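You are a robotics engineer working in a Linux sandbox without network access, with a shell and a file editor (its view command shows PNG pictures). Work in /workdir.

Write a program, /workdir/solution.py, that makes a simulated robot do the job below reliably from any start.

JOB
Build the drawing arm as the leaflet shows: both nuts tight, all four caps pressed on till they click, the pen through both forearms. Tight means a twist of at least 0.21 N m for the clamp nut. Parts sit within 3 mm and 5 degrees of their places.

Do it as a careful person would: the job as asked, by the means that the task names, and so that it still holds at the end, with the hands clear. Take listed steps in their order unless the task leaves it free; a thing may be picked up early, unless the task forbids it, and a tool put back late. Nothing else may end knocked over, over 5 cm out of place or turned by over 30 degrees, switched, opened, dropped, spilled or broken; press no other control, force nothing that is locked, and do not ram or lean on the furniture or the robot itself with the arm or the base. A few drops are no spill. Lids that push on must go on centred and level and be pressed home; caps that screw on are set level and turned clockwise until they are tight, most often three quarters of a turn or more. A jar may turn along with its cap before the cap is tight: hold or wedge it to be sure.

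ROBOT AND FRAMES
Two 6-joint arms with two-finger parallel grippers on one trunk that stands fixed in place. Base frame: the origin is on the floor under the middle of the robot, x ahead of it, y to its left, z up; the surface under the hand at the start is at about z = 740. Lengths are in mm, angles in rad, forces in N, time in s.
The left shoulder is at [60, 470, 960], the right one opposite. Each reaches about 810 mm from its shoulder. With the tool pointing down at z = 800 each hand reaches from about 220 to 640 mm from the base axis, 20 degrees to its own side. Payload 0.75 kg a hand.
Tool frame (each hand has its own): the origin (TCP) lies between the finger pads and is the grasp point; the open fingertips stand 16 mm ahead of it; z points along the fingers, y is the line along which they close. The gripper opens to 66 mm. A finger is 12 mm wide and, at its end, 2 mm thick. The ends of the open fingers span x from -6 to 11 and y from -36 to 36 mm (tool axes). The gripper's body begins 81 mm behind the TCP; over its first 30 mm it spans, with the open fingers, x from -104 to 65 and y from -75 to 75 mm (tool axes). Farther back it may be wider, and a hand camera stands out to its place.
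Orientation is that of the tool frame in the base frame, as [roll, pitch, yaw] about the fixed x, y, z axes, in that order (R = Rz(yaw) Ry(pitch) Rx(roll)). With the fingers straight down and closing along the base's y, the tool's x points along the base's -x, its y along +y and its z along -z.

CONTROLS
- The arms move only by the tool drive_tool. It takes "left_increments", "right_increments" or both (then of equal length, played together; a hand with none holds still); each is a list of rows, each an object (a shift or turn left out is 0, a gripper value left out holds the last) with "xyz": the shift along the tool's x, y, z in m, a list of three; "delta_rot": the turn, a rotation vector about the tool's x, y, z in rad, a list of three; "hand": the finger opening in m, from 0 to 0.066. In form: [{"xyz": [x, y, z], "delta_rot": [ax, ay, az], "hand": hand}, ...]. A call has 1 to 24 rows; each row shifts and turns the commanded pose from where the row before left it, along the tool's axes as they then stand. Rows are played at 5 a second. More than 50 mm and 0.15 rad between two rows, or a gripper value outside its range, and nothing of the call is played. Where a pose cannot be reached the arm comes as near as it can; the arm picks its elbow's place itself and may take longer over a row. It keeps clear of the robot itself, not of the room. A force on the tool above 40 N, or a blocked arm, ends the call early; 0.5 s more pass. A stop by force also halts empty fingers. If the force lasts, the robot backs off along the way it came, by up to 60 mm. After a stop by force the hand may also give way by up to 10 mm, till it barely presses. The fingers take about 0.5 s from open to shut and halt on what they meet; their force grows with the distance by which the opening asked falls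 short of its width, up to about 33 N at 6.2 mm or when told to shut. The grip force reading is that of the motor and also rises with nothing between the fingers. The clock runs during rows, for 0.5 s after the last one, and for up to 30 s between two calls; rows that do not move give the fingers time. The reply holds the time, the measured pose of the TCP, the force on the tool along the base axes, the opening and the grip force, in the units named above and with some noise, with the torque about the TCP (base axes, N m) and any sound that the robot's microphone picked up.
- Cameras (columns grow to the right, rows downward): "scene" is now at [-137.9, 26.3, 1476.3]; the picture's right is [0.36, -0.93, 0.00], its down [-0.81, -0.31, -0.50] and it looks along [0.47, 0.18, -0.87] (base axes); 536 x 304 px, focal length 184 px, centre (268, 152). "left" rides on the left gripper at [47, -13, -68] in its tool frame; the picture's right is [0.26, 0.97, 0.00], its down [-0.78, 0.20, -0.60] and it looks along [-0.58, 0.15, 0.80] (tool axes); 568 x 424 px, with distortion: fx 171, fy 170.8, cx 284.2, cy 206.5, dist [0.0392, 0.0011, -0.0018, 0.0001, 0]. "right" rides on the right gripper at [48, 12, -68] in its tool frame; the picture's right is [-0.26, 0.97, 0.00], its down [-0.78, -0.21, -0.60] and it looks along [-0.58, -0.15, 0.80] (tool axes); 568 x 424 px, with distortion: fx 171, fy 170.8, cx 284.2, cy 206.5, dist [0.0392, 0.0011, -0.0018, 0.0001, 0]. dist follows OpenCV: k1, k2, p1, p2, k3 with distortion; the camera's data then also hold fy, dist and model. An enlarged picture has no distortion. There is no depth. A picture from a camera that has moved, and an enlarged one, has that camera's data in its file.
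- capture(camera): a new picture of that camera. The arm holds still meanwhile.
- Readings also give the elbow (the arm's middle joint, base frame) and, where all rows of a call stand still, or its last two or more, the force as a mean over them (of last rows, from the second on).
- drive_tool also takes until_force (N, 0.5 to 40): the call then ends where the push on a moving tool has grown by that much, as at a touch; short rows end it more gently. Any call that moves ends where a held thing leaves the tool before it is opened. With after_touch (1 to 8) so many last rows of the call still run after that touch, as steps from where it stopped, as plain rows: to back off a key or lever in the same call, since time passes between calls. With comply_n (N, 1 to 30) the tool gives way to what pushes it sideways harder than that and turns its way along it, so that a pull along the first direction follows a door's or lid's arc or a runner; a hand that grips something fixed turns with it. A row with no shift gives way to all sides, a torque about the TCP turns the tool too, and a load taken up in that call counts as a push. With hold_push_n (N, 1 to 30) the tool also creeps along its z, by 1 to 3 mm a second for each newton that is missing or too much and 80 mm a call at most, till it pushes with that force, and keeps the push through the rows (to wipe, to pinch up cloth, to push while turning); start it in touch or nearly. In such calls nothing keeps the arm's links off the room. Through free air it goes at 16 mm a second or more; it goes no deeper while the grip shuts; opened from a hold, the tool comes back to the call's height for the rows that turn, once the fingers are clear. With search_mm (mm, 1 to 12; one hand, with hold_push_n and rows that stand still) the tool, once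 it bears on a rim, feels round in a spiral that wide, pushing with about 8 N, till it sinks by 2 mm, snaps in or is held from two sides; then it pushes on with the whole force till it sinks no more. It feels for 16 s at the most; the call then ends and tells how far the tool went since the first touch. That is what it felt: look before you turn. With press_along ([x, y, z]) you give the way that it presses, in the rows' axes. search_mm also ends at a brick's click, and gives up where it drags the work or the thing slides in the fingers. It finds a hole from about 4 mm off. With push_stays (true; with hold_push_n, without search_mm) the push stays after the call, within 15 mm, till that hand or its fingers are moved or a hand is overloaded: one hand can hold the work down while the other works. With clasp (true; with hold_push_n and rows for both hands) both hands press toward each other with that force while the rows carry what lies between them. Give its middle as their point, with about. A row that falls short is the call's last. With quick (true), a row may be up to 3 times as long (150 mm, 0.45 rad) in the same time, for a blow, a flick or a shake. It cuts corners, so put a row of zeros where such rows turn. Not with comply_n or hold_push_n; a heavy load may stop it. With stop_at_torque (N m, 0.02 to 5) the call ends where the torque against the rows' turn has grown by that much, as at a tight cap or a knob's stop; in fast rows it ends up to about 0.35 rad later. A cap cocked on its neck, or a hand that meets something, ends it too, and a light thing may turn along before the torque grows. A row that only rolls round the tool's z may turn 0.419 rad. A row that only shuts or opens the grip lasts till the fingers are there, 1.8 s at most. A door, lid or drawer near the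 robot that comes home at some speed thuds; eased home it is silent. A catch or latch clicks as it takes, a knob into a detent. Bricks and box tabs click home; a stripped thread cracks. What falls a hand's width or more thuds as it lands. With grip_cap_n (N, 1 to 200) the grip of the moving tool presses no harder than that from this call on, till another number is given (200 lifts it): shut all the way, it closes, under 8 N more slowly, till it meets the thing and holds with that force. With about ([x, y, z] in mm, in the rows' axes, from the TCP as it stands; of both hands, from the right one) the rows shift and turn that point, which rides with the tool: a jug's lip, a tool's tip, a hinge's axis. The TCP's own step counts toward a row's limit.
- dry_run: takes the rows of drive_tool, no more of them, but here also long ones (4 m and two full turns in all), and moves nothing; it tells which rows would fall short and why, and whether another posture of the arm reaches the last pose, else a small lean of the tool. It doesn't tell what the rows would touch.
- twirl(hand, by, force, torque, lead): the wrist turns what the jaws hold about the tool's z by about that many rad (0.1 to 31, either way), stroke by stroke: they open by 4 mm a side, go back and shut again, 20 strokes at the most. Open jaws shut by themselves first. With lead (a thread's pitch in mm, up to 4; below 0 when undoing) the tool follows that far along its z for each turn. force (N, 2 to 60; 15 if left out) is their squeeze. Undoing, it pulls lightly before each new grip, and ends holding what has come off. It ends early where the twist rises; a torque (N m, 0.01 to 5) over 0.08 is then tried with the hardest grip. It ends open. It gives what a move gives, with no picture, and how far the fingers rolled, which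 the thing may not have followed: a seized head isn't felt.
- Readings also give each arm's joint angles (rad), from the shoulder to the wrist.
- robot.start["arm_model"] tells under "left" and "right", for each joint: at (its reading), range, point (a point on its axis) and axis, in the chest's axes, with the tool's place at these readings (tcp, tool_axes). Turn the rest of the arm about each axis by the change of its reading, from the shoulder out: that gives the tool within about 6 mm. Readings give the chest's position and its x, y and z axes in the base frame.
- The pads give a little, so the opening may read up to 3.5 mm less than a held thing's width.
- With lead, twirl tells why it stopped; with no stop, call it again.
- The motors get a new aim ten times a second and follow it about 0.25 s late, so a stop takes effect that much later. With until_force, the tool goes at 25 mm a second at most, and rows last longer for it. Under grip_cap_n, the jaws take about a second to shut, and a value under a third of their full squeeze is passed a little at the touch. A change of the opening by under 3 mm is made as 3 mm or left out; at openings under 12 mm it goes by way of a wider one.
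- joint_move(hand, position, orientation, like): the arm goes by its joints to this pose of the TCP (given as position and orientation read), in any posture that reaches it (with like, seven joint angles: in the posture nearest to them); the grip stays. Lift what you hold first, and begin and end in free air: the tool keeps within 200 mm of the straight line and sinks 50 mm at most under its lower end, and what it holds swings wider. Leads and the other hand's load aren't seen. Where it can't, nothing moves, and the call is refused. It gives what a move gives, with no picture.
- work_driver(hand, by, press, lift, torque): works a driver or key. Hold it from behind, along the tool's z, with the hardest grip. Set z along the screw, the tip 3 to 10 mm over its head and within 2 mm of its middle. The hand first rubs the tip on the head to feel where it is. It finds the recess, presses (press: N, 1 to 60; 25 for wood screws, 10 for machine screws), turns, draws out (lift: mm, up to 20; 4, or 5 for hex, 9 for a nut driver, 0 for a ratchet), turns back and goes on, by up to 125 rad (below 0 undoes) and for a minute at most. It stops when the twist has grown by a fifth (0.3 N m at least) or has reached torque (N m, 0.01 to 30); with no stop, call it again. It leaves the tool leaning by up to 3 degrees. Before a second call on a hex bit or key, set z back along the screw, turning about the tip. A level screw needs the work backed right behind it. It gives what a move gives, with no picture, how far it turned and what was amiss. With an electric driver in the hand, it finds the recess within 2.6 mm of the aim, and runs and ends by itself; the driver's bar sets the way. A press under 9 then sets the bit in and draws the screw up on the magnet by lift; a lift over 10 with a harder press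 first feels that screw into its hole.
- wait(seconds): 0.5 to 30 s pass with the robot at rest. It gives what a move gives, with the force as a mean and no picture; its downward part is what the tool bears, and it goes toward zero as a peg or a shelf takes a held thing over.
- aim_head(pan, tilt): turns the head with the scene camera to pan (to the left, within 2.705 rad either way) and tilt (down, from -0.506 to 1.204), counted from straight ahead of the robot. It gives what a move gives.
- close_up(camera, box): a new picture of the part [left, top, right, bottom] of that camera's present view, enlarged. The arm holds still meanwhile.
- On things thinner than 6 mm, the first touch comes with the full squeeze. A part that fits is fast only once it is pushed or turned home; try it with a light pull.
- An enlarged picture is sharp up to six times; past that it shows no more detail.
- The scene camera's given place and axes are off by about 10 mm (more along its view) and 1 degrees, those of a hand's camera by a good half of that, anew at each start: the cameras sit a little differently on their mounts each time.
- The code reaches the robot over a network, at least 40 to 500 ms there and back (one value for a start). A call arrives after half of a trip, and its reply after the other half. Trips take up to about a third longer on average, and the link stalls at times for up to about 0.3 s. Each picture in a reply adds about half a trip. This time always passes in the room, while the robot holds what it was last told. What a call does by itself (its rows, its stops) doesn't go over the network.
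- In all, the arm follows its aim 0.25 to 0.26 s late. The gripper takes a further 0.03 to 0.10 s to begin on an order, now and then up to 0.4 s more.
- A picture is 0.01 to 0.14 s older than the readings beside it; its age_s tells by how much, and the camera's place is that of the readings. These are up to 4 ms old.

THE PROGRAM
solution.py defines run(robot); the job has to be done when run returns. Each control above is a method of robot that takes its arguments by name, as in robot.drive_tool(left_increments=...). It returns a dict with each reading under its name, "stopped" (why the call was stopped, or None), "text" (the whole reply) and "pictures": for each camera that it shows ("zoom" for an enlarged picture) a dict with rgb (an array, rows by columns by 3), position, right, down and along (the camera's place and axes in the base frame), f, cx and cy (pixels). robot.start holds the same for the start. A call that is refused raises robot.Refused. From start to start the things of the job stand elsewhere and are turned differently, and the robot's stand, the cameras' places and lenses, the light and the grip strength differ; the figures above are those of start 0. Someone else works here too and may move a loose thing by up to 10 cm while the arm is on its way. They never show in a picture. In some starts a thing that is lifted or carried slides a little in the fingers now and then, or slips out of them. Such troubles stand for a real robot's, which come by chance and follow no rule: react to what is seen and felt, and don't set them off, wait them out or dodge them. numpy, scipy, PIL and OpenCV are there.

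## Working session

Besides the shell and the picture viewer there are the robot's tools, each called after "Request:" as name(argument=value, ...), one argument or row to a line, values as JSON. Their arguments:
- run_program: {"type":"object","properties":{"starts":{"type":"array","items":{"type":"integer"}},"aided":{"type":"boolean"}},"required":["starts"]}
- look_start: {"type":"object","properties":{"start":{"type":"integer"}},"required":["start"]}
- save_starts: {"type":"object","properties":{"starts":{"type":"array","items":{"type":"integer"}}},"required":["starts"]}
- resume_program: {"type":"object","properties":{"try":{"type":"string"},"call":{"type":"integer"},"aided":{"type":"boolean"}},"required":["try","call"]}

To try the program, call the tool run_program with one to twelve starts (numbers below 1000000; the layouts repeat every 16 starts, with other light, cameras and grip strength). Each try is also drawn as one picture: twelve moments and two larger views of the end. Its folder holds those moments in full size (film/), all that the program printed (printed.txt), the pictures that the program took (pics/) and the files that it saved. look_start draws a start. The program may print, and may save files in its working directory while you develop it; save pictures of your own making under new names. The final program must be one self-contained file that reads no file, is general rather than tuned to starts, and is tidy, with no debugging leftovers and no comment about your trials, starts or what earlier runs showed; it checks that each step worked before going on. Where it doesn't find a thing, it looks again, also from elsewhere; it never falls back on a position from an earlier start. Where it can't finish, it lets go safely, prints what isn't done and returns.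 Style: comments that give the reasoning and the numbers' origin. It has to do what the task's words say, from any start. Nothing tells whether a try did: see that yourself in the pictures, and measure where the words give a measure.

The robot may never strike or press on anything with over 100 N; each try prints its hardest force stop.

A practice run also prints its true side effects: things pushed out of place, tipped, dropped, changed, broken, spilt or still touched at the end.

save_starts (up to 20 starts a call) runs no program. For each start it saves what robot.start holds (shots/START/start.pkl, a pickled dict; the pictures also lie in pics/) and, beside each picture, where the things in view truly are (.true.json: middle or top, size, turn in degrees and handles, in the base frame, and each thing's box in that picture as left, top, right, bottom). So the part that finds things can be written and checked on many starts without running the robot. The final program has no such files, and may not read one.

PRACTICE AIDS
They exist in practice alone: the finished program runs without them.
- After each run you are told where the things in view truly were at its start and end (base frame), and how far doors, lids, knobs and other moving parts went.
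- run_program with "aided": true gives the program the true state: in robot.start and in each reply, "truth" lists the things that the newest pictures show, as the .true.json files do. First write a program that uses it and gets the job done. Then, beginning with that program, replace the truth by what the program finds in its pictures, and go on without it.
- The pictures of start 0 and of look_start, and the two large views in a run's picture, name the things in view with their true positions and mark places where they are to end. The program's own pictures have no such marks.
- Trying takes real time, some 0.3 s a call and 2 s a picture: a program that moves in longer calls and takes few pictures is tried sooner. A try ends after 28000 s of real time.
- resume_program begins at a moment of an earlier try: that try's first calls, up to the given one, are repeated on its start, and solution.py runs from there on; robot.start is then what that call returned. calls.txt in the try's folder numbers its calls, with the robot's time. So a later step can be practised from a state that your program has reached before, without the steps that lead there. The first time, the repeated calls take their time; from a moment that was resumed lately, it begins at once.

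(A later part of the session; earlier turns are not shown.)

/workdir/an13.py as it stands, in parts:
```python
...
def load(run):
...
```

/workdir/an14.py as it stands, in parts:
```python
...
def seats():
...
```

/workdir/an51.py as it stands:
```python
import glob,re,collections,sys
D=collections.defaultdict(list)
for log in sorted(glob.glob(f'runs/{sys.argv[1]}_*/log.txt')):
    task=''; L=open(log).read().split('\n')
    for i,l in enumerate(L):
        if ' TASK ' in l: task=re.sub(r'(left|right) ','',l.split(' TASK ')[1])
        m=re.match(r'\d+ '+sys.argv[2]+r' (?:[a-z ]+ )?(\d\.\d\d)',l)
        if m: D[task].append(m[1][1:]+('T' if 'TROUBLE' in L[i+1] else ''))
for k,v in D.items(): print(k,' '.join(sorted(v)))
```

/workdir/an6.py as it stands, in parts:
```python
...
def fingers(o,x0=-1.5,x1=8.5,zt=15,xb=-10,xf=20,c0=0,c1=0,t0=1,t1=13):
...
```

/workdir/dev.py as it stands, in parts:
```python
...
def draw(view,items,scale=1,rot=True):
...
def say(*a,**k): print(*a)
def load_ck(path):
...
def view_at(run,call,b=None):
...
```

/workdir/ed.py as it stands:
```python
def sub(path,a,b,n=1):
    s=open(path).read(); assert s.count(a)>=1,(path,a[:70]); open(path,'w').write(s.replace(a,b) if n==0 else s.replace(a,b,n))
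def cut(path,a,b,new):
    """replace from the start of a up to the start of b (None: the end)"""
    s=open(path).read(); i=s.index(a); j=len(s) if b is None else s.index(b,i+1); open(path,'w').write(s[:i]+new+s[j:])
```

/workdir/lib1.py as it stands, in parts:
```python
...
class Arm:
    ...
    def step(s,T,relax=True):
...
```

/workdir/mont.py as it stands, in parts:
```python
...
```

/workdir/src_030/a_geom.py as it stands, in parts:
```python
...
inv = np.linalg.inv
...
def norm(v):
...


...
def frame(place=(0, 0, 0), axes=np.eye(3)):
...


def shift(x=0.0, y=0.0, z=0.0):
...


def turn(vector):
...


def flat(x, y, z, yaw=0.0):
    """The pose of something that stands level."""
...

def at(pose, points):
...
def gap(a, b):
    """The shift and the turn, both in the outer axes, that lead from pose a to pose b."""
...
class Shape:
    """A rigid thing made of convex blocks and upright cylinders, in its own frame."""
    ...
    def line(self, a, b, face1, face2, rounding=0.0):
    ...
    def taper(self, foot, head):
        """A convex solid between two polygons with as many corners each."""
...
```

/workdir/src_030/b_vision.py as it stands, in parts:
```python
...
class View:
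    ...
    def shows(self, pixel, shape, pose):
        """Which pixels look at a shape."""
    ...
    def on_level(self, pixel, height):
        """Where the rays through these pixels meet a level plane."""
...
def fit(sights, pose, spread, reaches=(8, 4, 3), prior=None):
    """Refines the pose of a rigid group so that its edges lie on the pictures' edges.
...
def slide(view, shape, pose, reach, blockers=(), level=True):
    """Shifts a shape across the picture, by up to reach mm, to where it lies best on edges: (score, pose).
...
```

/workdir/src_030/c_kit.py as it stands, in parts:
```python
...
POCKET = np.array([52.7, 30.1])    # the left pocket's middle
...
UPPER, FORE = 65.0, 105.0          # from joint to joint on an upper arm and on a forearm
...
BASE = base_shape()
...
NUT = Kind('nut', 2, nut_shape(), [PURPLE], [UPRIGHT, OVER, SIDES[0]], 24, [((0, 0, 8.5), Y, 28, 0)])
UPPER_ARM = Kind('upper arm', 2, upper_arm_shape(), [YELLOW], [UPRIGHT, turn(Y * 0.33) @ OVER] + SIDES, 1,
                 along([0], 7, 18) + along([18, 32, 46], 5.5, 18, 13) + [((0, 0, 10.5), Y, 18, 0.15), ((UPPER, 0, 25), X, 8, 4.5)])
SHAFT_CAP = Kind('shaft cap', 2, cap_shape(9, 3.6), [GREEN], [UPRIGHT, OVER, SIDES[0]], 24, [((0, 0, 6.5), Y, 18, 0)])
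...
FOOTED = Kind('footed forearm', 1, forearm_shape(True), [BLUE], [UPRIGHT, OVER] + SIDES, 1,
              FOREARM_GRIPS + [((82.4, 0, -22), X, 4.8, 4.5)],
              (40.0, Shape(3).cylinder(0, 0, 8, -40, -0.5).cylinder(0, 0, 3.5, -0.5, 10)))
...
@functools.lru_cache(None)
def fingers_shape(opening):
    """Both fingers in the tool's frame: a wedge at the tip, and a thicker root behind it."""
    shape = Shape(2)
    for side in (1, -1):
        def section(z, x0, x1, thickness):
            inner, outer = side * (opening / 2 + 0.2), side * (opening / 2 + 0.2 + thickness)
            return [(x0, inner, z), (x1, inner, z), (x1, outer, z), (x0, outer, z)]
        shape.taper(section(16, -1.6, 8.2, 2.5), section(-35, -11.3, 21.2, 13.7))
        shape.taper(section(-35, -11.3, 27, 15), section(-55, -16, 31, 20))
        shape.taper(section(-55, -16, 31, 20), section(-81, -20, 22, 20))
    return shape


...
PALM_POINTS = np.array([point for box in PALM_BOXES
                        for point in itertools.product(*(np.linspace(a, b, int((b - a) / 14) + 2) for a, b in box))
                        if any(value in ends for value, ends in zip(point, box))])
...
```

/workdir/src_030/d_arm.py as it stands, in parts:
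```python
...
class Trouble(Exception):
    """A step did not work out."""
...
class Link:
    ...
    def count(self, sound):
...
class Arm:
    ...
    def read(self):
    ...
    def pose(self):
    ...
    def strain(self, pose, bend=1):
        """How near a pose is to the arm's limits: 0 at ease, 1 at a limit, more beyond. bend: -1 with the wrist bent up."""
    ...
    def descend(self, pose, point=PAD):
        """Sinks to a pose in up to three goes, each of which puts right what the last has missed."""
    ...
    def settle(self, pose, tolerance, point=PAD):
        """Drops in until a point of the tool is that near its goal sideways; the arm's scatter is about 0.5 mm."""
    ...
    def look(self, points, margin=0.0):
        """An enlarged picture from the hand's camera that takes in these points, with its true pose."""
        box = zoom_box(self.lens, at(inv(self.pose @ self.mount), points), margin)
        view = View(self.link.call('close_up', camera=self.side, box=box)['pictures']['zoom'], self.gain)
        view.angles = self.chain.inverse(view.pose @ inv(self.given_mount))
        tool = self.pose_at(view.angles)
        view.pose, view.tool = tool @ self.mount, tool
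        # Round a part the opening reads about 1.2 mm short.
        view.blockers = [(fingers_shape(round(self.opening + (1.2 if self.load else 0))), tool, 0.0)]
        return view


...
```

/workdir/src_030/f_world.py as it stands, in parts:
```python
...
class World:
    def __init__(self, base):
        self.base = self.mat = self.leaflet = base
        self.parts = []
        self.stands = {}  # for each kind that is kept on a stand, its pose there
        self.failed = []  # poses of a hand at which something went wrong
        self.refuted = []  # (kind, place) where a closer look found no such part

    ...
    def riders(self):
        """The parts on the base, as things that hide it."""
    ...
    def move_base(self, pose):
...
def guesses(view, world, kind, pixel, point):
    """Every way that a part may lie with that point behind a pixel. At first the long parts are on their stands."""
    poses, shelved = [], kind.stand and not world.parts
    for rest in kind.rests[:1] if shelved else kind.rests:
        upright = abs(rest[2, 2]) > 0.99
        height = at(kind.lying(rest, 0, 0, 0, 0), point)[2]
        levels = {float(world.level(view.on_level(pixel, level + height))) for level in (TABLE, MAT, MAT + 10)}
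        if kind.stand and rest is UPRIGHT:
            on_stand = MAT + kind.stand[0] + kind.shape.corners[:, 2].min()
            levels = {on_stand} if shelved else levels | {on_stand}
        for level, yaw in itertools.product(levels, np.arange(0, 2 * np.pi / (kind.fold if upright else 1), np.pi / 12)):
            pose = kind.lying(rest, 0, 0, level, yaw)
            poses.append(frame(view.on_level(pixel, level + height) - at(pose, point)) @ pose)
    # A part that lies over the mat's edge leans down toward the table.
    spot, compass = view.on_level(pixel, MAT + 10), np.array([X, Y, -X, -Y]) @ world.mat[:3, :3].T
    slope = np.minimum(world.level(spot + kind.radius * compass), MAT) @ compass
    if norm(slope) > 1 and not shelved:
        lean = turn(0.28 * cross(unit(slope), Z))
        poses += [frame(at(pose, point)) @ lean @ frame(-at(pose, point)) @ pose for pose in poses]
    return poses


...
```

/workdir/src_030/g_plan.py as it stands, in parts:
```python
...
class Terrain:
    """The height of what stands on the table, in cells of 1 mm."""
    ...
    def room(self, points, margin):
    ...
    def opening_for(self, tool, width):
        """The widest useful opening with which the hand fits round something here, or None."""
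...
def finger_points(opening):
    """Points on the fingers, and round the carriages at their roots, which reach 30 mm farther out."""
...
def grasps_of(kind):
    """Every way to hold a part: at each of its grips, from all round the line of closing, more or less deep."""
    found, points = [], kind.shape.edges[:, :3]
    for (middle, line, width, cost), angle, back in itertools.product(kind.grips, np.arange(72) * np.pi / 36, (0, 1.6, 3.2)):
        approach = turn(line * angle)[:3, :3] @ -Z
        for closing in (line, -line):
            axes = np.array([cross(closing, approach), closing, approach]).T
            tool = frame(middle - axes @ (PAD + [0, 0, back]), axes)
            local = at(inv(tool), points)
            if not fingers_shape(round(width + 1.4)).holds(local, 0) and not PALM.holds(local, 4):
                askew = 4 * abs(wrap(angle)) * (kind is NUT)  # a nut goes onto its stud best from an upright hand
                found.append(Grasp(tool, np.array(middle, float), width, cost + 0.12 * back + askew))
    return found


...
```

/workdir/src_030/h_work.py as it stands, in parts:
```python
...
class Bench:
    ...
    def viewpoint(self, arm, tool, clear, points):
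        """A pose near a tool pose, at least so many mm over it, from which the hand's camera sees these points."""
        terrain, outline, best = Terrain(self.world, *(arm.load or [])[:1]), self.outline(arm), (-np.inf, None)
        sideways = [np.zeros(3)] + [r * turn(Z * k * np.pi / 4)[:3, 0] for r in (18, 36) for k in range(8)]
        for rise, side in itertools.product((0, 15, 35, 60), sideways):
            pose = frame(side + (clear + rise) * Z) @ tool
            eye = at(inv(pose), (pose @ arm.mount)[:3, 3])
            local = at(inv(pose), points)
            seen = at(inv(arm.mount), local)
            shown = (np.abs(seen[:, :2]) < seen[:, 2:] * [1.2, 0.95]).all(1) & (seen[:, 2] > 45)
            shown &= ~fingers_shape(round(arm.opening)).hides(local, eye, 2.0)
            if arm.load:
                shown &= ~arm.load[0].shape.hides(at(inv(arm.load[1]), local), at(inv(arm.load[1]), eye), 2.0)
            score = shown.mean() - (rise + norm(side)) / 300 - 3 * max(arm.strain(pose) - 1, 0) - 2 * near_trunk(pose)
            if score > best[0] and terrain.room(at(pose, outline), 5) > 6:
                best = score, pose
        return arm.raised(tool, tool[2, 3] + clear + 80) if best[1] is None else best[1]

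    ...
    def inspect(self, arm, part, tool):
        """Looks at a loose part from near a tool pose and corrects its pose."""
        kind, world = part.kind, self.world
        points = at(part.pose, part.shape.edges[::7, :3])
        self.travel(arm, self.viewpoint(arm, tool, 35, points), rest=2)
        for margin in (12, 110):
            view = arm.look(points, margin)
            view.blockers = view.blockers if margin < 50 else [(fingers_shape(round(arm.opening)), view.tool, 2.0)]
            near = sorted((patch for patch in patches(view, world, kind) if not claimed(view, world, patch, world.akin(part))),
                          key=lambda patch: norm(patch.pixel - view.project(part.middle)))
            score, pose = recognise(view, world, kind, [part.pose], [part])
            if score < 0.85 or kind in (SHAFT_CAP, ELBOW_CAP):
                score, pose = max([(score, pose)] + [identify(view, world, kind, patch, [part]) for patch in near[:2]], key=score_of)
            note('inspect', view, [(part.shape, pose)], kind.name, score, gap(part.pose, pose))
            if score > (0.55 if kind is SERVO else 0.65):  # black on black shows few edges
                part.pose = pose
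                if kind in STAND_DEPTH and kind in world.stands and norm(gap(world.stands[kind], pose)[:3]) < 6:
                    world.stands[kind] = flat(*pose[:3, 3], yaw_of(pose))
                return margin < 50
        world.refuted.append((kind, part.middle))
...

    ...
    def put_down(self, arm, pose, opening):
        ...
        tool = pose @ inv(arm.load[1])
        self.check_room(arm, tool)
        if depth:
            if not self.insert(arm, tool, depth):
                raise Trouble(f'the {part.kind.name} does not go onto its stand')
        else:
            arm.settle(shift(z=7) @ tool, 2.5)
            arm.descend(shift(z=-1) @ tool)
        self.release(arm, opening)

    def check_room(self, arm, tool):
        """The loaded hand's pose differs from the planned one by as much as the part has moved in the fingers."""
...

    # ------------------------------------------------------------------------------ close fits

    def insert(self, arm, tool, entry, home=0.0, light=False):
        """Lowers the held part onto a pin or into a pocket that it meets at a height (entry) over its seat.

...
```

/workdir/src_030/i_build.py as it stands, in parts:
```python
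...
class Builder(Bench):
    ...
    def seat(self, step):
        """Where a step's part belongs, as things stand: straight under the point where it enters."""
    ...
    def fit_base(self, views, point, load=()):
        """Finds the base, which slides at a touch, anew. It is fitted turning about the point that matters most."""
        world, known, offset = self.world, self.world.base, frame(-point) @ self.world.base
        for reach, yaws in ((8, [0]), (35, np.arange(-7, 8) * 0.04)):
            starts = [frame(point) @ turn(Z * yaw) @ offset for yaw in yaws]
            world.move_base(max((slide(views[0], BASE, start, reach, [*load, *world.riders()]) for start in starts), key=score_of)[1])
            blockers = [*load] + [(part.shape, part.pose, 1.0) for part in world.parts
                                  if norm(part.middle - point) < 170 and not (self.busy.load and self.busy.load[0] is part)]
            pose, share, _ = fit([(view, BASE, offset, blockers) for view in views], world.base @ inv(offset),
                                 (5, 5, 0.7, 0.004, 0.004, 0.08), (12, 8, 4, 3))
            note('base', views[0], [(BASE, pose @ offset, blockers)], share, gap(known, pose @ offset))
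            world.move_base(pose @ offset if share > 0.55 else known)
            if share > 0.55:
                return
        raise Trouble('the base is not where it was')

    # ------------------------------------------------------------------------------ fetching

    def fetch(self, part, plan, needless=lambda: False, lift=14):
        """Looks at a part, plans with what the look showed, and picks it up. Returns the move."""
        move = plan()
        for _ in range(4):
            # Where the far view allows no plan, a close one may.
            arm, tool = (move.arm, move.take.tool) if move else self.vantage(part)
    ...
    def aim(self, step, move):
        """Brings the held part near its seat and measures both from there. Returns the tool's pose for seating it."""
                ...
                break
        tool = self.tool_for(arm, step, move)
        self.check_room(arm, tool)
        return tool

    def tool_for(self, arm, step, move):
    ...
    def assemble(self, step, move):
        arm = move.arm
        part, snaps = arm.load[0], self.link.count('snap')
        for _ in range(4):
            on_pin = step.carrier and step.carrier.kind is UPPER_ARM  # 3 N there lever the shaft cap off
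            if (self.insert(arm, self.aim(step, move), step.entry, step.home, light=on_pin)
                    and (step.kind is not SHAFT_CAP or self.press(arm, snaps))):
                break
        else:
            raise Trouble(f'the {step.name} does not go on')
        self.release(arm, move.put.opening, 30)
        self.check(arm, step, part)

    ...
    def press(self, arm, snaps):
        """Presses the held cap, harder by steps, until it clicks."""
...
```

```bash
cd /workdir && cat > an61.py <<'E'
from dev import *
import dev
b=load_ck('runs/030_start63/ck_264.pkl')
nut=[p for p in b.world.parts if p.kind is NUT][0]
nut.pose=flat(702,184,750)
fo=[p for p in b.world.parts if p.kind is FOOTED][0]; fo.pose=flat(665,335,790,-np.pi/2)
arm=b.arms[0]
pts=at(fo.pose,fo.shape.edges[:,:3])
from scipy.spatial import cKDTree
tree=cKDTree(pts[:,:2])
res=[]; T=Terrain(b.world,nut,fo); T2=Terrain(b.world,nut)
for g in grasps_of(NUT):
    for yaw in np.arange(144)*np.pi/72:
        tool=nut.pose@turn(Z*yaw)@g.tool
        lean=np.degrees(np.arccos(-tool[2,2]))
        if lean>56: continue
        st=float(arm.strain(tool))
        if st>1.15: continue
        P=at(tool,finger_points(35)); Q=np.vstack([P,at(tool,PALM_POINTS)]); Q=Q[Q[:,2]<802]
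        d=tree.query(Q[:,:2])[0]
        if T.room(at(tool,PALM_POINTS),7)>4 and T.room(P,2)>0.9:
            res.append((d.min(),lean,np.degrees(np.arctan2(-tool[1,2],-tool[0,2])),st,tool[2,0],T.room(P,2),T.room(at(tool,PALM_POINTS),7),T2.opening_for(tool,28) or 0))
res.sort(key=lambda r:-r[0])
for r in res[:25]: print(*[np.round(x,2) for x in r])
E
timeout 200 python3 an61.py
```

```text
6.75 50.0 -172.5 1.13 -0.77 4.31 9.13 0
6.75 50.0 -172.5 1.13 -0.77 4.31 9.13 0
5.38 50.0 -175.0 1.07 -0.77 4.31 9.13 0
5.38 50.0 -175.0 1.07 -0.77 4.31 9.13 0
5.37 50.0 -175.0 1.09 -0.77 3.28 8.1 0
5.37 50.0 -175.0 1.09 -0.77 3.28 8.1 0
5.37 50.0 -175.0 1.11 -0.77 2.25 7.07 0
5.37 50.0 -175.0 1.11 -0.77 2.25 7.07 0
5.35 45.0 -175.0 1.13 -0.71 4.54 17.41 0
5.35 45.0 -175.0 1.13 -0.71 4.54 17.41 0
3.91 50.0 -177.5 1.04 -0.77 3.28 8.1 0
3.91 50.0 -177.5 1.04 -0.77 3.28 8.1 0
3.9 50.0 -177.5 1.02 -0.77 4.31 9.13 0
3.9 50.0 -177.5 1.02 -0.77 4.31 9.13 0
3.9 40.0 -177.5 1.14 0.64 4.67 12.0 0
3.9 40.0 -177.5 1.14 0.64 4.67 12.0 0
3.88 45.0 -177.5 1.08 -0.71 4.54 17.41 0
3.88 45.0 -177.5 1.08 -0.71 4.54 17.41 0
3.22 50.0 -177.5 1.06 -0.77 2.25 7.07 0
3.22 50.0 -177.5 1.06 -0.77 2.25 7.07 0
2.35 50.0 180.0 0.99 -0.77 3.28 8.1 0
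2.35 50.0 -180.0 0.99 -0.77 3.28 8.1 0
2.34 50.0 180.0 0.97 -0.77 4.31 9.13 0
2.34 50.0 -180.0 0.97 -0.77 4.31 9.13 0
2.31 40.0 180.0 1.14 -0.64 4.8 25.62 0
```

```bash
cd /workdir && cat runs/030_start*/log.txt | grep " reach " | sed -E 's/.*\[(.*)\] lean (.*)/\1 \2/' | awk '{z[NR]=$3; d=sqrt($1*$1+$2*$2); if($3>2.5||$3<-2.5||d>2) print; n++} END{print n}'; timeout 100 python3 an51.py 030 base | cut -c1-400; grep -n "base not\|not where\|under the" -B8 runs/030_start48/log.txt | cut -c1-150 | head -60
```

```text
101 CHECKPOINT bring the base within reach t 242 cpu 54
1.3 -1.2 3.0 0.08
1.9 1.7 6.5 4.42
1.1 1.2 4.5 3.42
1.3 0.1 6.1 2.92
0.2 1.1 3.6 0.09
88 CHECKPOINT bring the base within reach t 227 cpu 36
-0.3 -0.6 2.6 0.08
0.4 1.5 6.6 7.93
-0.5 0.0 5.1 2.43
87 CHECKPOINT bring the base within reach t 270 cpu 64
0.1 -0.5 2.9 0.08
0.7 -0.8 2.9 0.08
-0.1 0.2 2.6 2.92
0.4 1.3 5.7 0.93
94 CHECKPOINT bring the base within reach t 256 cpu 32
-0.0 -1.0 2.6 0.42
-0.6 0.2 4.1 0.09
-0.4 0.4 4.1 0.09
-0.1 0.9 3.0 0.09
1.0 -1.5 4.9 0.42
135 CHECKPOINT bring the base within reach t 344 cpu 50
0.4 0.5 5.1 0.09
0.5 1.1 4.0 0.09
0.3 0.1 3.0 2.92
115 CHECKPOINT bring the base within reach t 261 cpu 37
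1.1 1.0 4.3 2.42
-0.9 -0.1 2.7 1.42
-0.8 0.5 2.6 0.42
110 CHECKPOINT bring the base within reach t 316 cpu 75
0.5 -0.5 4.2 3.92
95 CHECKPOINT bring the base within reach t 261 cpu 90
0.6 -0.5 3.4 0.08
0.7 0.8 3.9 0.93
127 CHECKPOINT bring the base within reach t 354 cpu 101
1.1 -0.3 3.5 0.08
1.0 0.4 3.3 0.43
158 CHECKPOINT bring the base within reach t 458 cpu 88
0.4 1.3 3.2 15.42
-0.5 0.3 3.0 0.09
128 CHECKPOINT bring the base within reach t 362 cpu 96
1.5 -1.0 8.8 1.42
0.5 0.6 2.8 1.42
0.4 1.0 4.8 0.42
0.4 -0.9 3.1 1.42
129 CHECKPOINT bring the base within reach t 380 cpu 93
198
bring the base within reach .89 .89 .90 .91 .91 .91 .92 .92 .92 .93 .93 .94 .94 .94 .94 .94 .94 .94 .94 .95 .95 .95 .95 .95
fit the servo .54 .83 .85 .86 .86 .86 .87 .87 .88 .88 .88 .89 .89 .89 .89 .89 .89 .90 .90 .90 .90 .90 .91 .91 .91 .91 .91 .91 .91 .91 .91 .92 .92 .92 .92 .92 .92 .92 .93 .93 .93 .93 .93 .93 .93 .93 .94 .94 .94 .94 .94 .95 .95 .95 .95 .95 .95
fit the slate .83 .87 .87 .88 .88 .89 .89 .89 .89 .90 .90 .90 .90 .91 .91 .92 .92 .92 .94 .94 .94 .94 .94 .94
fit the clamp bar .80 .86 .87 .87 .87 .87 .88 .88 .88 .88 .88 .88 .89 .89 .89 .90 .90 .90 .90 .92 .92 .93 .94 .96
fit the nut .80 .83 .84 .84 .85 .85 .86 .87 .87 .87 .88 .88 .89 .89 .89 .90 .90 .90 .90 .90 .91 .91 .92 .92 .92 .93 .93 .93 .93 .94 .94 .94 .94 .94 .94 .95 .95 .96 .96 .96 .97 .97 .97 .98
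run the nut down .43T .47 .58 .76 .78 .82 .82 .83 .84 .84 .85 .85 .87 .87 .88 .89 .89 .90 .91 .91 .94
tighten the nut .41 .61 .85 .87 .87 .88 .88 .88 .89 .89 .89 .94
fit the upper arm .75 .76 .80 .82 .82 .84 .84 .84 .85 .86 .87 .88 .89 .89 .89 .89 .90 .90 .92 .92 .92 .94 .94 .94 .94 .94 .94 .94 .95 .95 .95 .95 .95 .96 .96 .96 .96 .96 .97 .97 .97 .98
fit the shaft cap .81 .83 .84 .90 .90 .90 .90 .91 .91 .92 .92 .92 .92 .92 .93 .94 .94 .94 .94 .94 .95 .95 .95 .95 .95 .95 .95 .96 .96 .96 .96 .96 .97 .97 .97 .97 .97 .98 .98 .98 .99
fit the ring .77 .80 .83 .87 .88 .90 .92 .92 .92 .93 .93 .93 .93 .94 .94 .94 .94 .95 .95 .95 .95 .95 .96 .96 .96 .96 .96 .97 .97 .97 .97 .97 .98 .98 .98 .98 .99 .99
fit the footed forearm .72 .79 .81 .82 .83 .83 .89 .90 .91 .92 .92 .94 .94 .94 .95 .95 .96 .96 .97
fit the plain forearm .73 .77 .78 .78 .80 .83 .83 .84 .85 .87 .88 .93 .94 .95 .95 .96 .97 .98
fit the elbow cap .80 .81 .84 .86 .89 .90 .90 .91 .92 .94 .94 .94 .94 .95 .95 .95 .95 .96 .96 .96 .96 .96 .97 .97 .97 .97 .97 .98 .98 .98 .98 .99
line up the footed forearm .85 .89 .91 .93 .93 .94 .95 .95 .96 .96 .97
line up the plain forearm .88 .90 .91 .94 .96 .96 .97 .97 .98
fit the pen .91 .92 .93 .93 .93 .94 .94 .95 .95 .96 .97 .98
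98-246 sunk [0.7 0.6 6.1] lag 3.66 push 0.41
99-247 sunk [0.6 0.1 3.1] lag 0.00 push -1.14
100-248 sunk [0.6 0.6 -1.6] lag 0.00 push 5.07
101-251 base 0.94 [0.1 0.3 0.2 -0.1 -0.1 0.1]
102-251 after 0.94 [-0.3 -0.1 6.5] [0.5 0.1]
103-251 CHECKPOINT fit the left nut t 546 cpu 81
104-251 TASK run the left nut down
105-253 nut 0.94 [0.3 -0.7 6.4] [-0.2 0.3]
106:256 TROUBLE run the left nut down: something is under the left hand 
--
128-315 wound 5.80 0.06 25.60 None
129-318 nut 0.94 [0.3 0.0 2.9] [-0.1 0.2]
130-319 settled 1 [-0.1 0.9 1.1] push 2.18 bias [0.4 16.1 -2.2 0.3 3.2 6.5]
131-322 reach [1.1 -0.6 2.4] lean 0.08
132-324 wound 5.79 0.02 19.40 None
133-327 nut 0.42 [3.5 6.0 0.6] [-0.0 0.0]
134-328 base 0.47 [-9.5 -2.5 0.7 0.1 0.1 -0.5]
135-328 base 0.43 [-7.5 -8.6 -0.1 -0.1 -0.1 1.7]
136:328 TROUBLE run the left nut down: the base is not where it was 
```

```bash
cd /workdir && grep -n "TROUBLE" runs/030_start49/log.txt | head -3; grep -n "TROUBLE" -B22 runs/030_start49/log.txt | head -40 | cut -c1-150; grep -n "TROUBLE" runs/030_start54/log.txt | head; grep -h " room " runs/030_start*/log.txt | awk '{print $5}' | sort -n | head -20 | tr '\n' ' '
```

```text
84:204 TROUBLE fit the clamp bar: the clamp bar has turned in the hand 
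243:468 TROUBLE tighten the right nut: the right nut is not on its stud 
248:481 TROUBLE fit the right nut: the nut is not where it was 
62-160 TASK fit the slate
63-165 inspect slate 0.96 [-0.6 -1.4 0.4 -0.2 0.0 -0.1]
64-169 settled 3 [0.8 -0.4 -0.1] push -0.75 bias [-0.0 5.0 -2.8 -1.6 3.4 1.7]
65-173 grip 55.10 miss [0.7 0.4 0.3 0.1 0.2 0.2] [-0.4 0.5 -0.3 0.0 0.2 0.2]
66-174 move left True 0.15 lean 0.00 [0.0 0.0 5.5] 66 66
67-178 load slate 0.94 [1.0 -0.0 -0.1 0.0 -0.1 0.3] 0.94
68-178 base 0.94 [0.4 -0.4 -0.1 -0.0 -0.2 -0.0]
69-178 room 0.27 71.37 0.26
70-181 settled 2 [-0.2 -0.9 1.8] push 1.62 bias [-1.7 11.8 1.3 -0.6 0.4 0.1]
71-182 sunk [0.1 0.5 5.8] lag 0.00 push 0.49
72-183 sunk [0.1 0.0 1.5] lag 0.00 push -0.24
73-184 sunk [0.9 -0.8 1.1] lag 2.65 push 2.04
74-187 base 0.90 [-0.0 0.9 -0.1 -0.2 0.2 0.2]
75-187 after 1.00 [0.2 -0.4 0.4] [0.3 -0.0]
76-187 CHECKPOINT fit the slate t 465 cpu 63
77-187 TASK fit the clamp bar
78-193 inspect clamp bar 0.80 [-0.8 1.7 1.1 0.0 -0.4 0.0]
79-196 settled 2 [-1.3 0.9 0.2] push 3.80 bias [-3.3 8.9 -0.4 2.3 -3.2 -0.6]
80-200 grip 17.20 miss [-1.2 0.0 -4.4 0.3 0.6 -0.1] [0.4 0.2 -0.2 0.1 -0.2 -0.0]
81-201 move right False 0.25 lean -5.00 [0.0 0.0 5.5] 34 34
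82-204 load clamp bar 0.98 [0.3 -0.1 0.7 -0.0 -0.5 -0.3] 0.98
83-204 room 0.11 66.20 -2.74
84:204 TROUBLE fit the clamp bar: the clamp bar has turned in the hand 
--
221-426 nut 0.86 [-0.6 -0.2 3.8] [-0.2 0.0]
222-427 settled 1 [-0.7 -0.8 -0.4] push 2.57 bias [0.4 8.6 4.1 -1.2 -6.0 0.6]
223-430 reach [0.3 -0.3 1.8] lean 3.43
224-432 wound 5.78 0.01 25.70 None
225-435 nut 0.86 [-0.6 -0.8 3.1] [-0.3 0.0]
226-438 settled 3 [-1.4 0.7 1.5] push 2.74 bias [0.1 12.1 1.8 1.9 -5.9 -3.1]
227-440 reach [0.0 1.2 0.6] lean 2.93
228-442 wound 5.78 0.03 25.70 None
229-445 nut 0.87 [-1.0 -1.4 1.6] [-0.3 -0.2]
230-449 settled 4 [0.2 -1.1 -2.1] push 2.96 bias [-0.8 6.2 14.0 -0.0 -11.4 -8.8]
231-451 reach [0.4 0.7 0.1] lean 2.43
232-453 wound 5.79 0.04 25.70 None
233-456 nut 0.88 [-0.6 -0.8 0.8] [-0.3 -0.1]
234-457 settled 1 [-0.3 0.3 -0.3] push 3.69 bias [-1.9 5.9 13.8 1.5 -10.8 -8.5]
235-460 reach [-0.5 0.0 5.1] lean 2.43
236-462 wound 2.76 -0.00 0.00 stopped in row 8 (right hand): the held 
430:767 TROUBLE fit the left elbow cap: the elbow cap is not in the hand as it should be 
442:805 TROUBLE fit the left elbow cap: the elbow cap is not in the hand as it should be 
454:842 TROUBLE fit the left elbow cap: the elbow cap is not in the hand as it should be 
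466:877 TROUBLE fit the left elbow cap: the elbow cap is not in the hand as it should be 
478:912 TROUBLE fit the left elbow cap: the elbow cap is not in the hand as it should be 
490:950 TROUBLE fit the left elbow cap: the elbow cap is not in the hand as it should be 
-3.11 -2.74 -1.46 -1.19 -1.14 -1.13 -1.09 -1.04 -1.04 -0.97 -0.91 -0.81 -0.81 -0.79 -0.69 -0.62 -0.60 -0.59 -0.58 -0.58 
```

```bash
cd /workdir && cat > an64.py <<'E'
import glob,re,numpy as np
r=[];g=[]
for f in glob.glob('runs/030_start*/log.txt'):
    for l in open(f):
        m=re.match(r'\d+ reach \[(.*?)\]',l)
        if m: r.append([float(x) for x in m[1].split()])
        m=re.match(r'\d+ grip \S+ miss \[(.*?)\]',l)
        if m: g.append([float(x) for x in m[1].split()][:3])
r=np.array(r);g=np.array(g)
for a in (r,-g): print(len(a),np.percentile(a[:,2],[0,2,10,25,50,75,90,98,100]),np.percentile(np.hypot(a[:,0],a[:,1]),[50,90,98,100]))
E
python3 an64.py; grep -n "fingers missed" -B5 runs/030_start57/log.txt | cut -c1-150;  grep -n "TROUBLE" -B16 runs/030_start59/log.txt | cut -c1-150; grep -n "something is under" -B3 -A8 runs/030_start48/log.txt | cut -c1-150; sed -n 236,250p runs/030_start49/log.txt | cut -c1-150
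```

```text
186 [-1.2  -1.   -0.7  -0.1   0.8   2.    3.35  5.82  8.8 ] [0.70710678 1.2        1.67027162 2.54950976]
240 [-1.8   -1.1   -0.7   -0.3    0.2    0.9    1.9    3.222  4.4  ] [0.76157731 1.43282595 2.16491606 2.5       ]
423-702 CHECKPOINT fit the plain forearm t 1601 cpu 162
424-702 TASK fit the left elbow cap
425-704 inspect elbow cap 0.90 [-1.1 1.6 -0.7 0.2 0.4 -1.4]
426-709 settled 2 [0.8 0.0 0.5] push 0.64 bias [-0.5 2.7 -1.5 -2.1 -1.6 -2.8]
427-713 grip 0.00 miss [1.4 0.7 0.8 0.1 -0.1 -0.2] [-0.2 -0.1 -0.3 -0.1 0.0 -0.0]
428:713 TROUBLE fit the left elbow cap: the fingers missed the elbow cap 
250-505 room 0.37 82.21 6.41
251-508 settled 2 [1.1 0.1 0.6] push 2.95 bias [1.5 12.8 -4.9 2.5 3.9 3.3]
252-509 sunk [0.4 1.4 23.3] lag 0.00 push 0.96
253-510 sunk [0.7 1.3 22.6] lag 3.61 push 6.28
254-511 rubbed [-0.3 1.0 15.9] 1.46
255-512 sunk [0.1 0.6 15.5] lag 3.59 push 4.35
256-513 rubbed [-0.2 0.6 12.9] 1.87
257-514 sunk [-0.1 0.5 11.4] lag 2.50 push -0.55
258-515 sunk [-0.2 0.3 7.5] lag 0.00 push 0.10
259-516 sunk [-0.2 0.2 4.8] lag 1.30 push 0.17
260-517 sunk [-0.1 -0.0 2.6] lag 3.10 push 2.85
261-518 rubbed [0.9 -0.8 1.3] 4.03
262-519 sunk [1.2 -1.0 1.2] lag 2.67 push 5.40
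263-522 base 0.96 [-0.3 -0.2 0.4 0.1 0.2 -0.8]
264-522 carrier 0.71 [-1.8 0.9 -0.3 0.2 -0.5 -3.8] 0.56
265-522 after 0.96 [1.8 -0.5 3.2] [2.6 4.8]
266:522 TROUBLE fit the left upper arm: the left upper arm is not in its place 
103-251 CHECKPOINT fit the left nut t 546 cpu 81
104-251 TASK run the left nut down
105-253 nut 0.94 [0.3 -0.7 6.4] [-0.2 0.3]
106:256 TROUBLE run the left nut down: something is under the left hand 
107-272 survey [407.5 9.4] 1.97
108-272 TASK run the left nut down
109-275 nut 0.94 [0.9 0.1 7.4] [-0.1 0.2]
110-277 settled 2 [1.6 0.3 2.7] push 1.23 bias [1.9 13.5 8.5 0.8 -4.7 2.2]
111-280 reach [-0.2 -0.9 2.1] lean 0.08
112-282 wound 5.79 0.11 25.60 None
113-285 nut 0.94 [0.7 1.7 7.4] [-0.1 0.3]
114-286 settled 1 [-0.1 -1.0 -0.5] push -1.36 bias [0.8 12.5 9.0 0.9 -2.5 3.3]
462 wound 2.76 -0.00 0.00 stopped in row 8 (right hand): the held 
465 CHECKPOINT run the right nut down t 1110 cpu 101
465 TASK tighten the right nut
466 nut 0.32 [-1.7 -1.4 -5.6] [0.0 0.2]
467 base 0.41 [-1.8 11.6 -1.0 0.0 -0.6 0.5]
467 base 0.61 [-3.1 11.5 -0.4 0.0 0.0 2.1]
468 nut 0.91 [9.5 0.6 1.0] [-0.3 -0.0]
468 TROUBLE tighten the right nut: the right nut is not on its stud 
477 survey [414.2 22.9] 2.26
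477 TASK fit the right nut
480 inspect nut 0.46 [14.8 7.2 1.9 114.9 -9.5 -33.1]
481 inspect nut 0.41 [9.1 -5.0 10.9 -150.6 1.5 -7.1]
481 TROUBLE fit the right nut: the nut is not where it was 
484 resync [8.2 -3.8 -13.1 -2.2 9.8 21.5] [-1.9 5.9 13.8 1.5 -10.8 -8.5]
491 survey [414.2 23.0] 2.22
```

```bash
cd /workdir && cat > an65.py <<'E'
from dev import *
ims=[]
def wedge(opening,back=-35):
    shape=Shape(2)
    for side in (1,-1):
        def section(z,x0,x1,t):
            i,o=side*(opening/2+.2),side*(opening/2+.2+t); return [(x0,i,z),(x1,i,z),(x1,o,z),(x0,o,z)]
        shape.taper(section(16,-1.6,8.2,2.5),section(-35,-11.3,21.2,13.7))
    return shape
import re
for run in ('030_start54','030_start48','030_start61'):
    L=open(f'runs/{run}/log.txt').read().split('\n')
    c=[int(l.split()[0]) for l in L if re.match(r'\d+ load (elbow cap|ring)',l)][-1]
    b,arm,v=view_at(run,c-1); print(run,c,arm.side,arm.mount[:3,3],[a.mount[:3,3] for a in b.arms])
    im=v.rgb[...,::-1].copy(); H,W=im.shape[:2]
    px=np.stack(np.meshgrid(np.arange(W),np.arange(H)),-1).reshape(-1,2)
    for sh,col in ((wedge(15 if run!='030_start61' else 18),(0,255,0)),(fingers_shape(15 if run!='030_start61' else 18),(0,0,255))):
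        m=v.shows(px,sh,v.tool).reshape(H,W).astype(np.uint8)
        cv2.drawContours(im,cv2.findContours(m,cv2.RETR_LIST,cv2.CHAIN_APPROX_NONE)[0],-1,col,1)
    cv2.imwrite(f'/tmp/f_{run}.png',im)
E
timeout 100 python3 an65.py; python3 mont.py /tmp/m.png /tmp/f_030_start54.png /tmp/f_030_start48.png /tmp/f_030_start61.png -c 3 -s 1; for s in 48 49 50 51 52 54 56 57 59 61 62 63; do python3 - <<E
import pickle,glob,numpy as np
S=pickle.load(open(sorted(glob.glob('runs/030_start$s/ck_*.pkl'))[0],'rb')); print($s,[np.round(a['mount'][:3,3]) for a in S['arms']])
E
done
```

```text
030_start54 950 right [ 31.84   8.49 -59.1 ] [array([ 42.87, -10.73, -62.83]), array([ 31.84,   8.49, -59.1 ])]
030_start48 901 right [ 39.21   7.22 -62.  ] [array([ 44.83, -15.38, -63.29]), array([ 39.21,   7.22, -62.  ])]
030_start61 737 right [ 54.72  18.5  -78.17] [array([ 46.17,  -9.25, -64.53]), array([ 54.72,  18.5 , -78.17])]
48 [array([ 45., -15., -63.]), array([ 39.,   7., -62.])]
49 [array([ 46., -15., -70.]), array([ 50.,  11., -70.])]
50 [array([ 51., -15., -65.]), array([ 47.,  13., -61.])]
51 [array([ 46.,  -9., -64.]), array([ 55.,  12., -70.])]
52 [array([ 50., -16., -69.]), array([ 48.,   3., -63.])]
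54 [array([ 43., -11., -63.]), array([ 32.,   8., -59.])]
56 [array([ 48., -18., -67.]), array([ 53.,  11., -71.])]
57 [array([ 43., -13., -70.]), array([ 42.,  11., -71.])]
59 [array([ 47., -15., -73.]), array([ 46.,  14., -71.])]
61 [array([ 46.,  -9., -65.]), array([ 55.,  19., -78.])]
62 [array([ 48., -10., -67.]), array([ 56.,  11., -70.])]
63 [array([ 44., -10., -69.]), array([ 58.,  12., -77.])]
```

View /tmp/m.png

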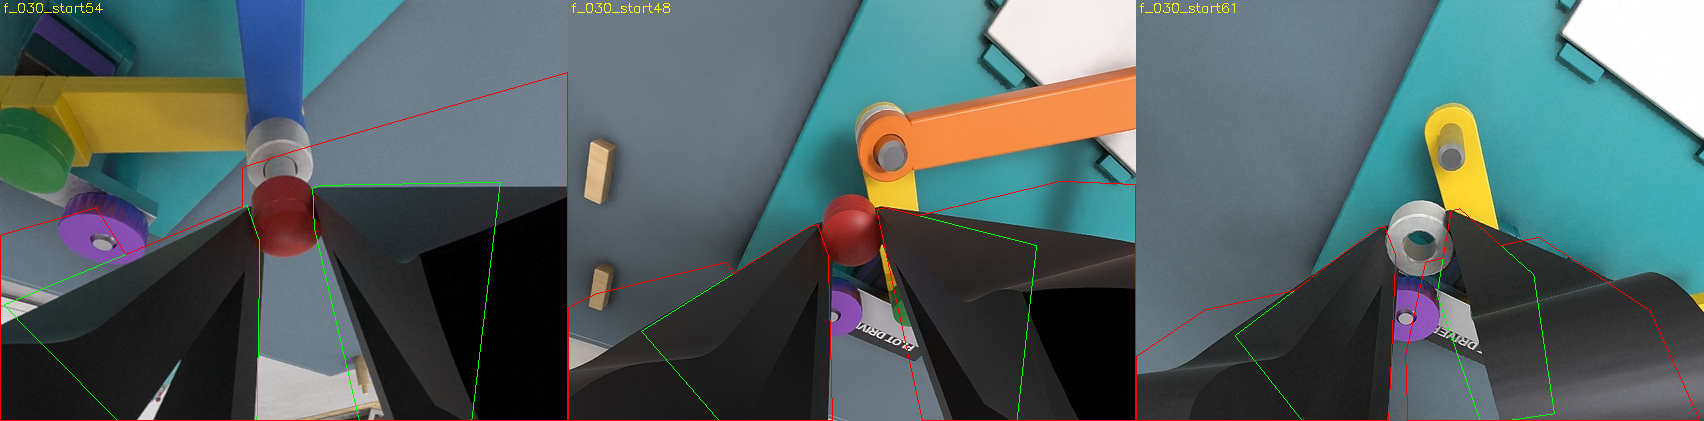

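```bash
cd /workdir && cat > e14.py <<'E'
from ed import *
K,D,F,G,H,I=[f'src/{n}.py' for n in ('c_kit','d_arm','f_world','g_plan','h_work','i_build')]
# fingers for vision
sub(K,'''def fingers_shape(opening):
    """Both fingers in the tool's frame: a wedge at the tip, and a thicker root behind it."""''','''def fingers_shape(opening, bulge=10):
    """Both fingers in the tool's frame: a wedge at the tip, and a thicker root behind it.

    The roots' bulge toward the camera is a safe bound for keeping clear of things; what they hide is judged without it.
    """''')
sub(K,'''section(-35, -11.3, 27, 15), section(-55, -16, 31, 20))
        shape.taper(section(-55, -16, 31, 20), section''','''section(-35, -11.3, 21 + 0.6 * bulge, 15), section(-55, -16, 21 + bulge, 20))
        shape.taper(section(-55, -16, 21 + bulge, 20), section''')
sub(D,"fingers_shape(round(self.opening + (1.2 if self.load else 0)))","fingers_shape(round(self.opening + (1.2 if self.load else 0)), 0)")
sub(H,"fingers_shape(round(arm.opening)).hides","fingers_shape(round(arm.opening), 0).hides")
sub(H,"[(fingers_shape(round(arm.opening)), view.tool, 2.0)]","[(fingers_shape(round(arm.opening), 0), view.tool, 2.0)]")
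# side grips
sub(K,"FOREARM_GRIPS + [((82.4, 0, -22), X, 4.8, 4.5)],","FOREARM_GRIPS + [((82.4, 0, -22), X, 4.8, 4.5)] + [((x, 0, 5), Z, 10, 4.5) for x in (25, 55)],")
sub(K,"((UPPER, 0, 25), X, 8, 4.5)])","((UPPER, 0, 25), X, 8, 4.5), ((32, 0, 4), Z, 8, 4.5)])")
sub(G,"approach = turn(line * angle)[:3, :3] @ -Z","approach = turn(line * angle)[:3, :3] @ (Y if line[2] else -Z)")
# seats as guesses
sub(F,"""        self.failed = []  # poses""","""        self.seats = []  # (kind, pose in the base's frame) of the seats that parts have been brought to
        self.failed = []  # poses""")
sub(F,"""    # A part that lies over the mat's edge leans""","""    for other, seat in world.seats:
        spot = at(world.base @ seat, point)
        if other is kind and norm(view.on_level(pixel, spot[2]) - spot) < kind.radius + 10:
            poses += [shift(z=z) @ world.base @ seat for z in (0, 4, 8)]
    # A part that lies over the mat's edge leans""")
# room
cut(H,"    def check_room(","    # ------------------------------------------------------------------------------ close fits",'''    def check_room(self, arm, tool, slack):
        """The loaded hand's pose differs from the planned one by as much as the part has moved in the fingers.

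        Returns how far short of that pose the fingertips land; the part may be let fall by slack mm.
        """
        terrain = Terrain(self.world, arm.load[0])
        short = -terrain.room(at(tool, finger_points(round(arm.opening + 1.2))), 1) - 1
        say('room', arm.strain(tool), terrain.room(at(tool, PALM_POINTS), 5), -short - 1)
        if arm.strain(tool) > 1.22 or terrain.room(at(tool, PALM_POINTS), 5) < 2 or short > slack:
            raise Trouble(f'the {arm.load[0].kind.name} has turned in the hand')
        return max(short, 0)

''')
sub(H,"""        self.check_room(arm, tool)
        if depth:
            if not self.insert(arm, tool, depth):""","""        short = self.check_room(arm, tool, 4)
        if depth:
            if not self.insert(arm, tool, depth, short):""")
sub(H,"""            arm.settle(shift(z=7) @ tool, 2.5)
            arm.descend(shift(z=-1) @ tool)""","""            arm.settle(shift(z=short + 7) @ tool, 2.5)
            arm.descend(shift(z=short - 1) @ tool)""")
sub(I,"""        tool = self.tool_for(arm, step, move)
        self.check_room(arm, tool)
        return tool
""","""        return self.tool_for(arm, step, move)
""")
cut(I,"        part, snaps = arm.load[0], self.link.count('snap')","        else:\n            raise Trouble(f'the {step.name} does not go on')",'''        part, snaps = arm.load[0], self.link.count('snap')
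        on_pin = step.carrier and step.carrier.kind is UPPER_ARM  # 3 N there lever the shaft cap off
        for _ in range(4):
            tool = self.aim(step, move)
            self.world.seats.append((step.kind, inv(self.world.base) @ self.seat(step)))
            home = max(step.home, self.check_room(arm, tool, (step.entry - step.home) / 4))
            if self.insert(arm, tool, step.entry, home, light=on_pin) and (step.kind is not SHAFT_CAP or self.press(arm, snaps)):
                break
''')
# base
cut(I,"        world, known, offset = self.world, self.world.base, frame(-point)","    # ------------------------------------------------------------------------------ fetching",'''        world, known, offset = self.world, self.world.base, frame(-point) @ self.world.base
        held, found = (self.busy.load or [])[:1], []
        for reach, yaws in ((8, [0]), (35, np.arange(-7, 8) * 0.04)):
            starts = [frame(point) @ turn(Z * yaw) @ offset for yaw in yaws]
            slid = [slide(views[0], BASE, start, reach, [*load, *world.riders()]) for start in starts]
            for _, start in sorted(slid, key=score_of)[-5:]:
                world.move_base(start)
                blockers = [*load] + [(part.shape, part.pose, 1.0) for part in world.parts
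                                      if norm(part.middle - point) < 170 and part not in held]
                pose, share, _ = fit([(view, BASE, offset, blockers) for view in views], start @ inv(offset),
                                     (5, 5, 0.7, 0.004, 0.004, 0.08), (12, 8, 4, 3))
                note('base', views[0], [(BASE, pose @ offset, blockers)], share, gap(known, pose @ offset))
                found.append((share, pose @ offset))
            share, pose = max(found, key=score_of)
            world.move_base(pose if share > 0.55 else known)
            if share > 0.7:  # a right fit nearly always finds that many of its edges
                break
        if share <= 0.55:
            raise Trouble('the base is not where it was')

''')
E
python3 e14.py && cat > an66.py <<'E'
from dev import *
import dev
for run,c,nutc in (('030_start48',328,327),('030_start49',467,466)):
    b,arm,v=view_at(run,c); b.busy=arm
    v.blockers=[(fingers_shape(42,0),v.tool,0.)]
    g=b.fit_base.__func__.__globals__; k=[0]
    def note(tag,view,items,*a):
        k[0]+=1; print(tag,a[0],a[1]*[1,1,1,57,57,57]); cv2.imwrite(f'/tmp/b_{run}_{k[0]}.png',draw(view,items))
    g['note']=note
    try: b.fit_base([v],at(b.world.base,[POCKET[0],0,20]))
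    except Exception as e: print(e)
E
timeout 100 python3 an66.py; grep "survey" runs/030_start48/log.txt runs/030_start49/log.txt | head -5;  python3 mont.py /tmp/m.png /tmp/b_030_start48_[16].png /tmp/b_030_start49_[16].png -c 2 -s 1
```

```text
base 0.4781659388646288 [-8.74 -3.64  1.1   0.1   0.03  0.76]
base 0.3395784543325527 [-10.83  -9.05   0.05  -0.06   0.12  -2.82]
base 0.457286432160804 [ -8.43 -12.67   0.47   0.1    0.14   0.32]
base 0.469811320754717 [-12.26   5.61   1.36   0.09   0.09   5.13]
base 0.5261904761904762 [ -7.57 -12.68   0.29  -0.01  -0.18   3.34]
base 0.4452380952380952 [ -7.91 -13.11   0.43   0.1   -0.19   0.82]
the base is not where it was
base 0.42634315424610053 [-1.82 11.48 -1.    0.09 -0.67  0.61]
base 0.2616984402079723 [ 0.95  9.18 -0.23  0.03  0.04 -0.66]
base 0.4258289703315881 [-2.36 11.68 -0.66  0.02 -0.27  1.47]
base 0.28970331588132636 [ 6.36  8.08  1.31 -0.01  0.23  4.89]
base 0.6281833616298812 [-3.15 11.57 -0.37 -0.01  0.05  2.12]
base 0.5841269841269842 [-3.12 11.58 -0.34 -0.03  0.05  2.13]
runs/030_start48/log.txt:272 survey [407.5 9.4] 1.97
runs/030_start48/log.txt:345 survey [398.6 19.1] 5.66
runs/030_start49/log.txt:251 survey [417.5 14.4] 1.28
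runs/030_start49/log.txt:477 survey [414.2 22.9] 2.26
runs/030_start49/log.txt:491 survey [414.2 23.0] 2.22
```

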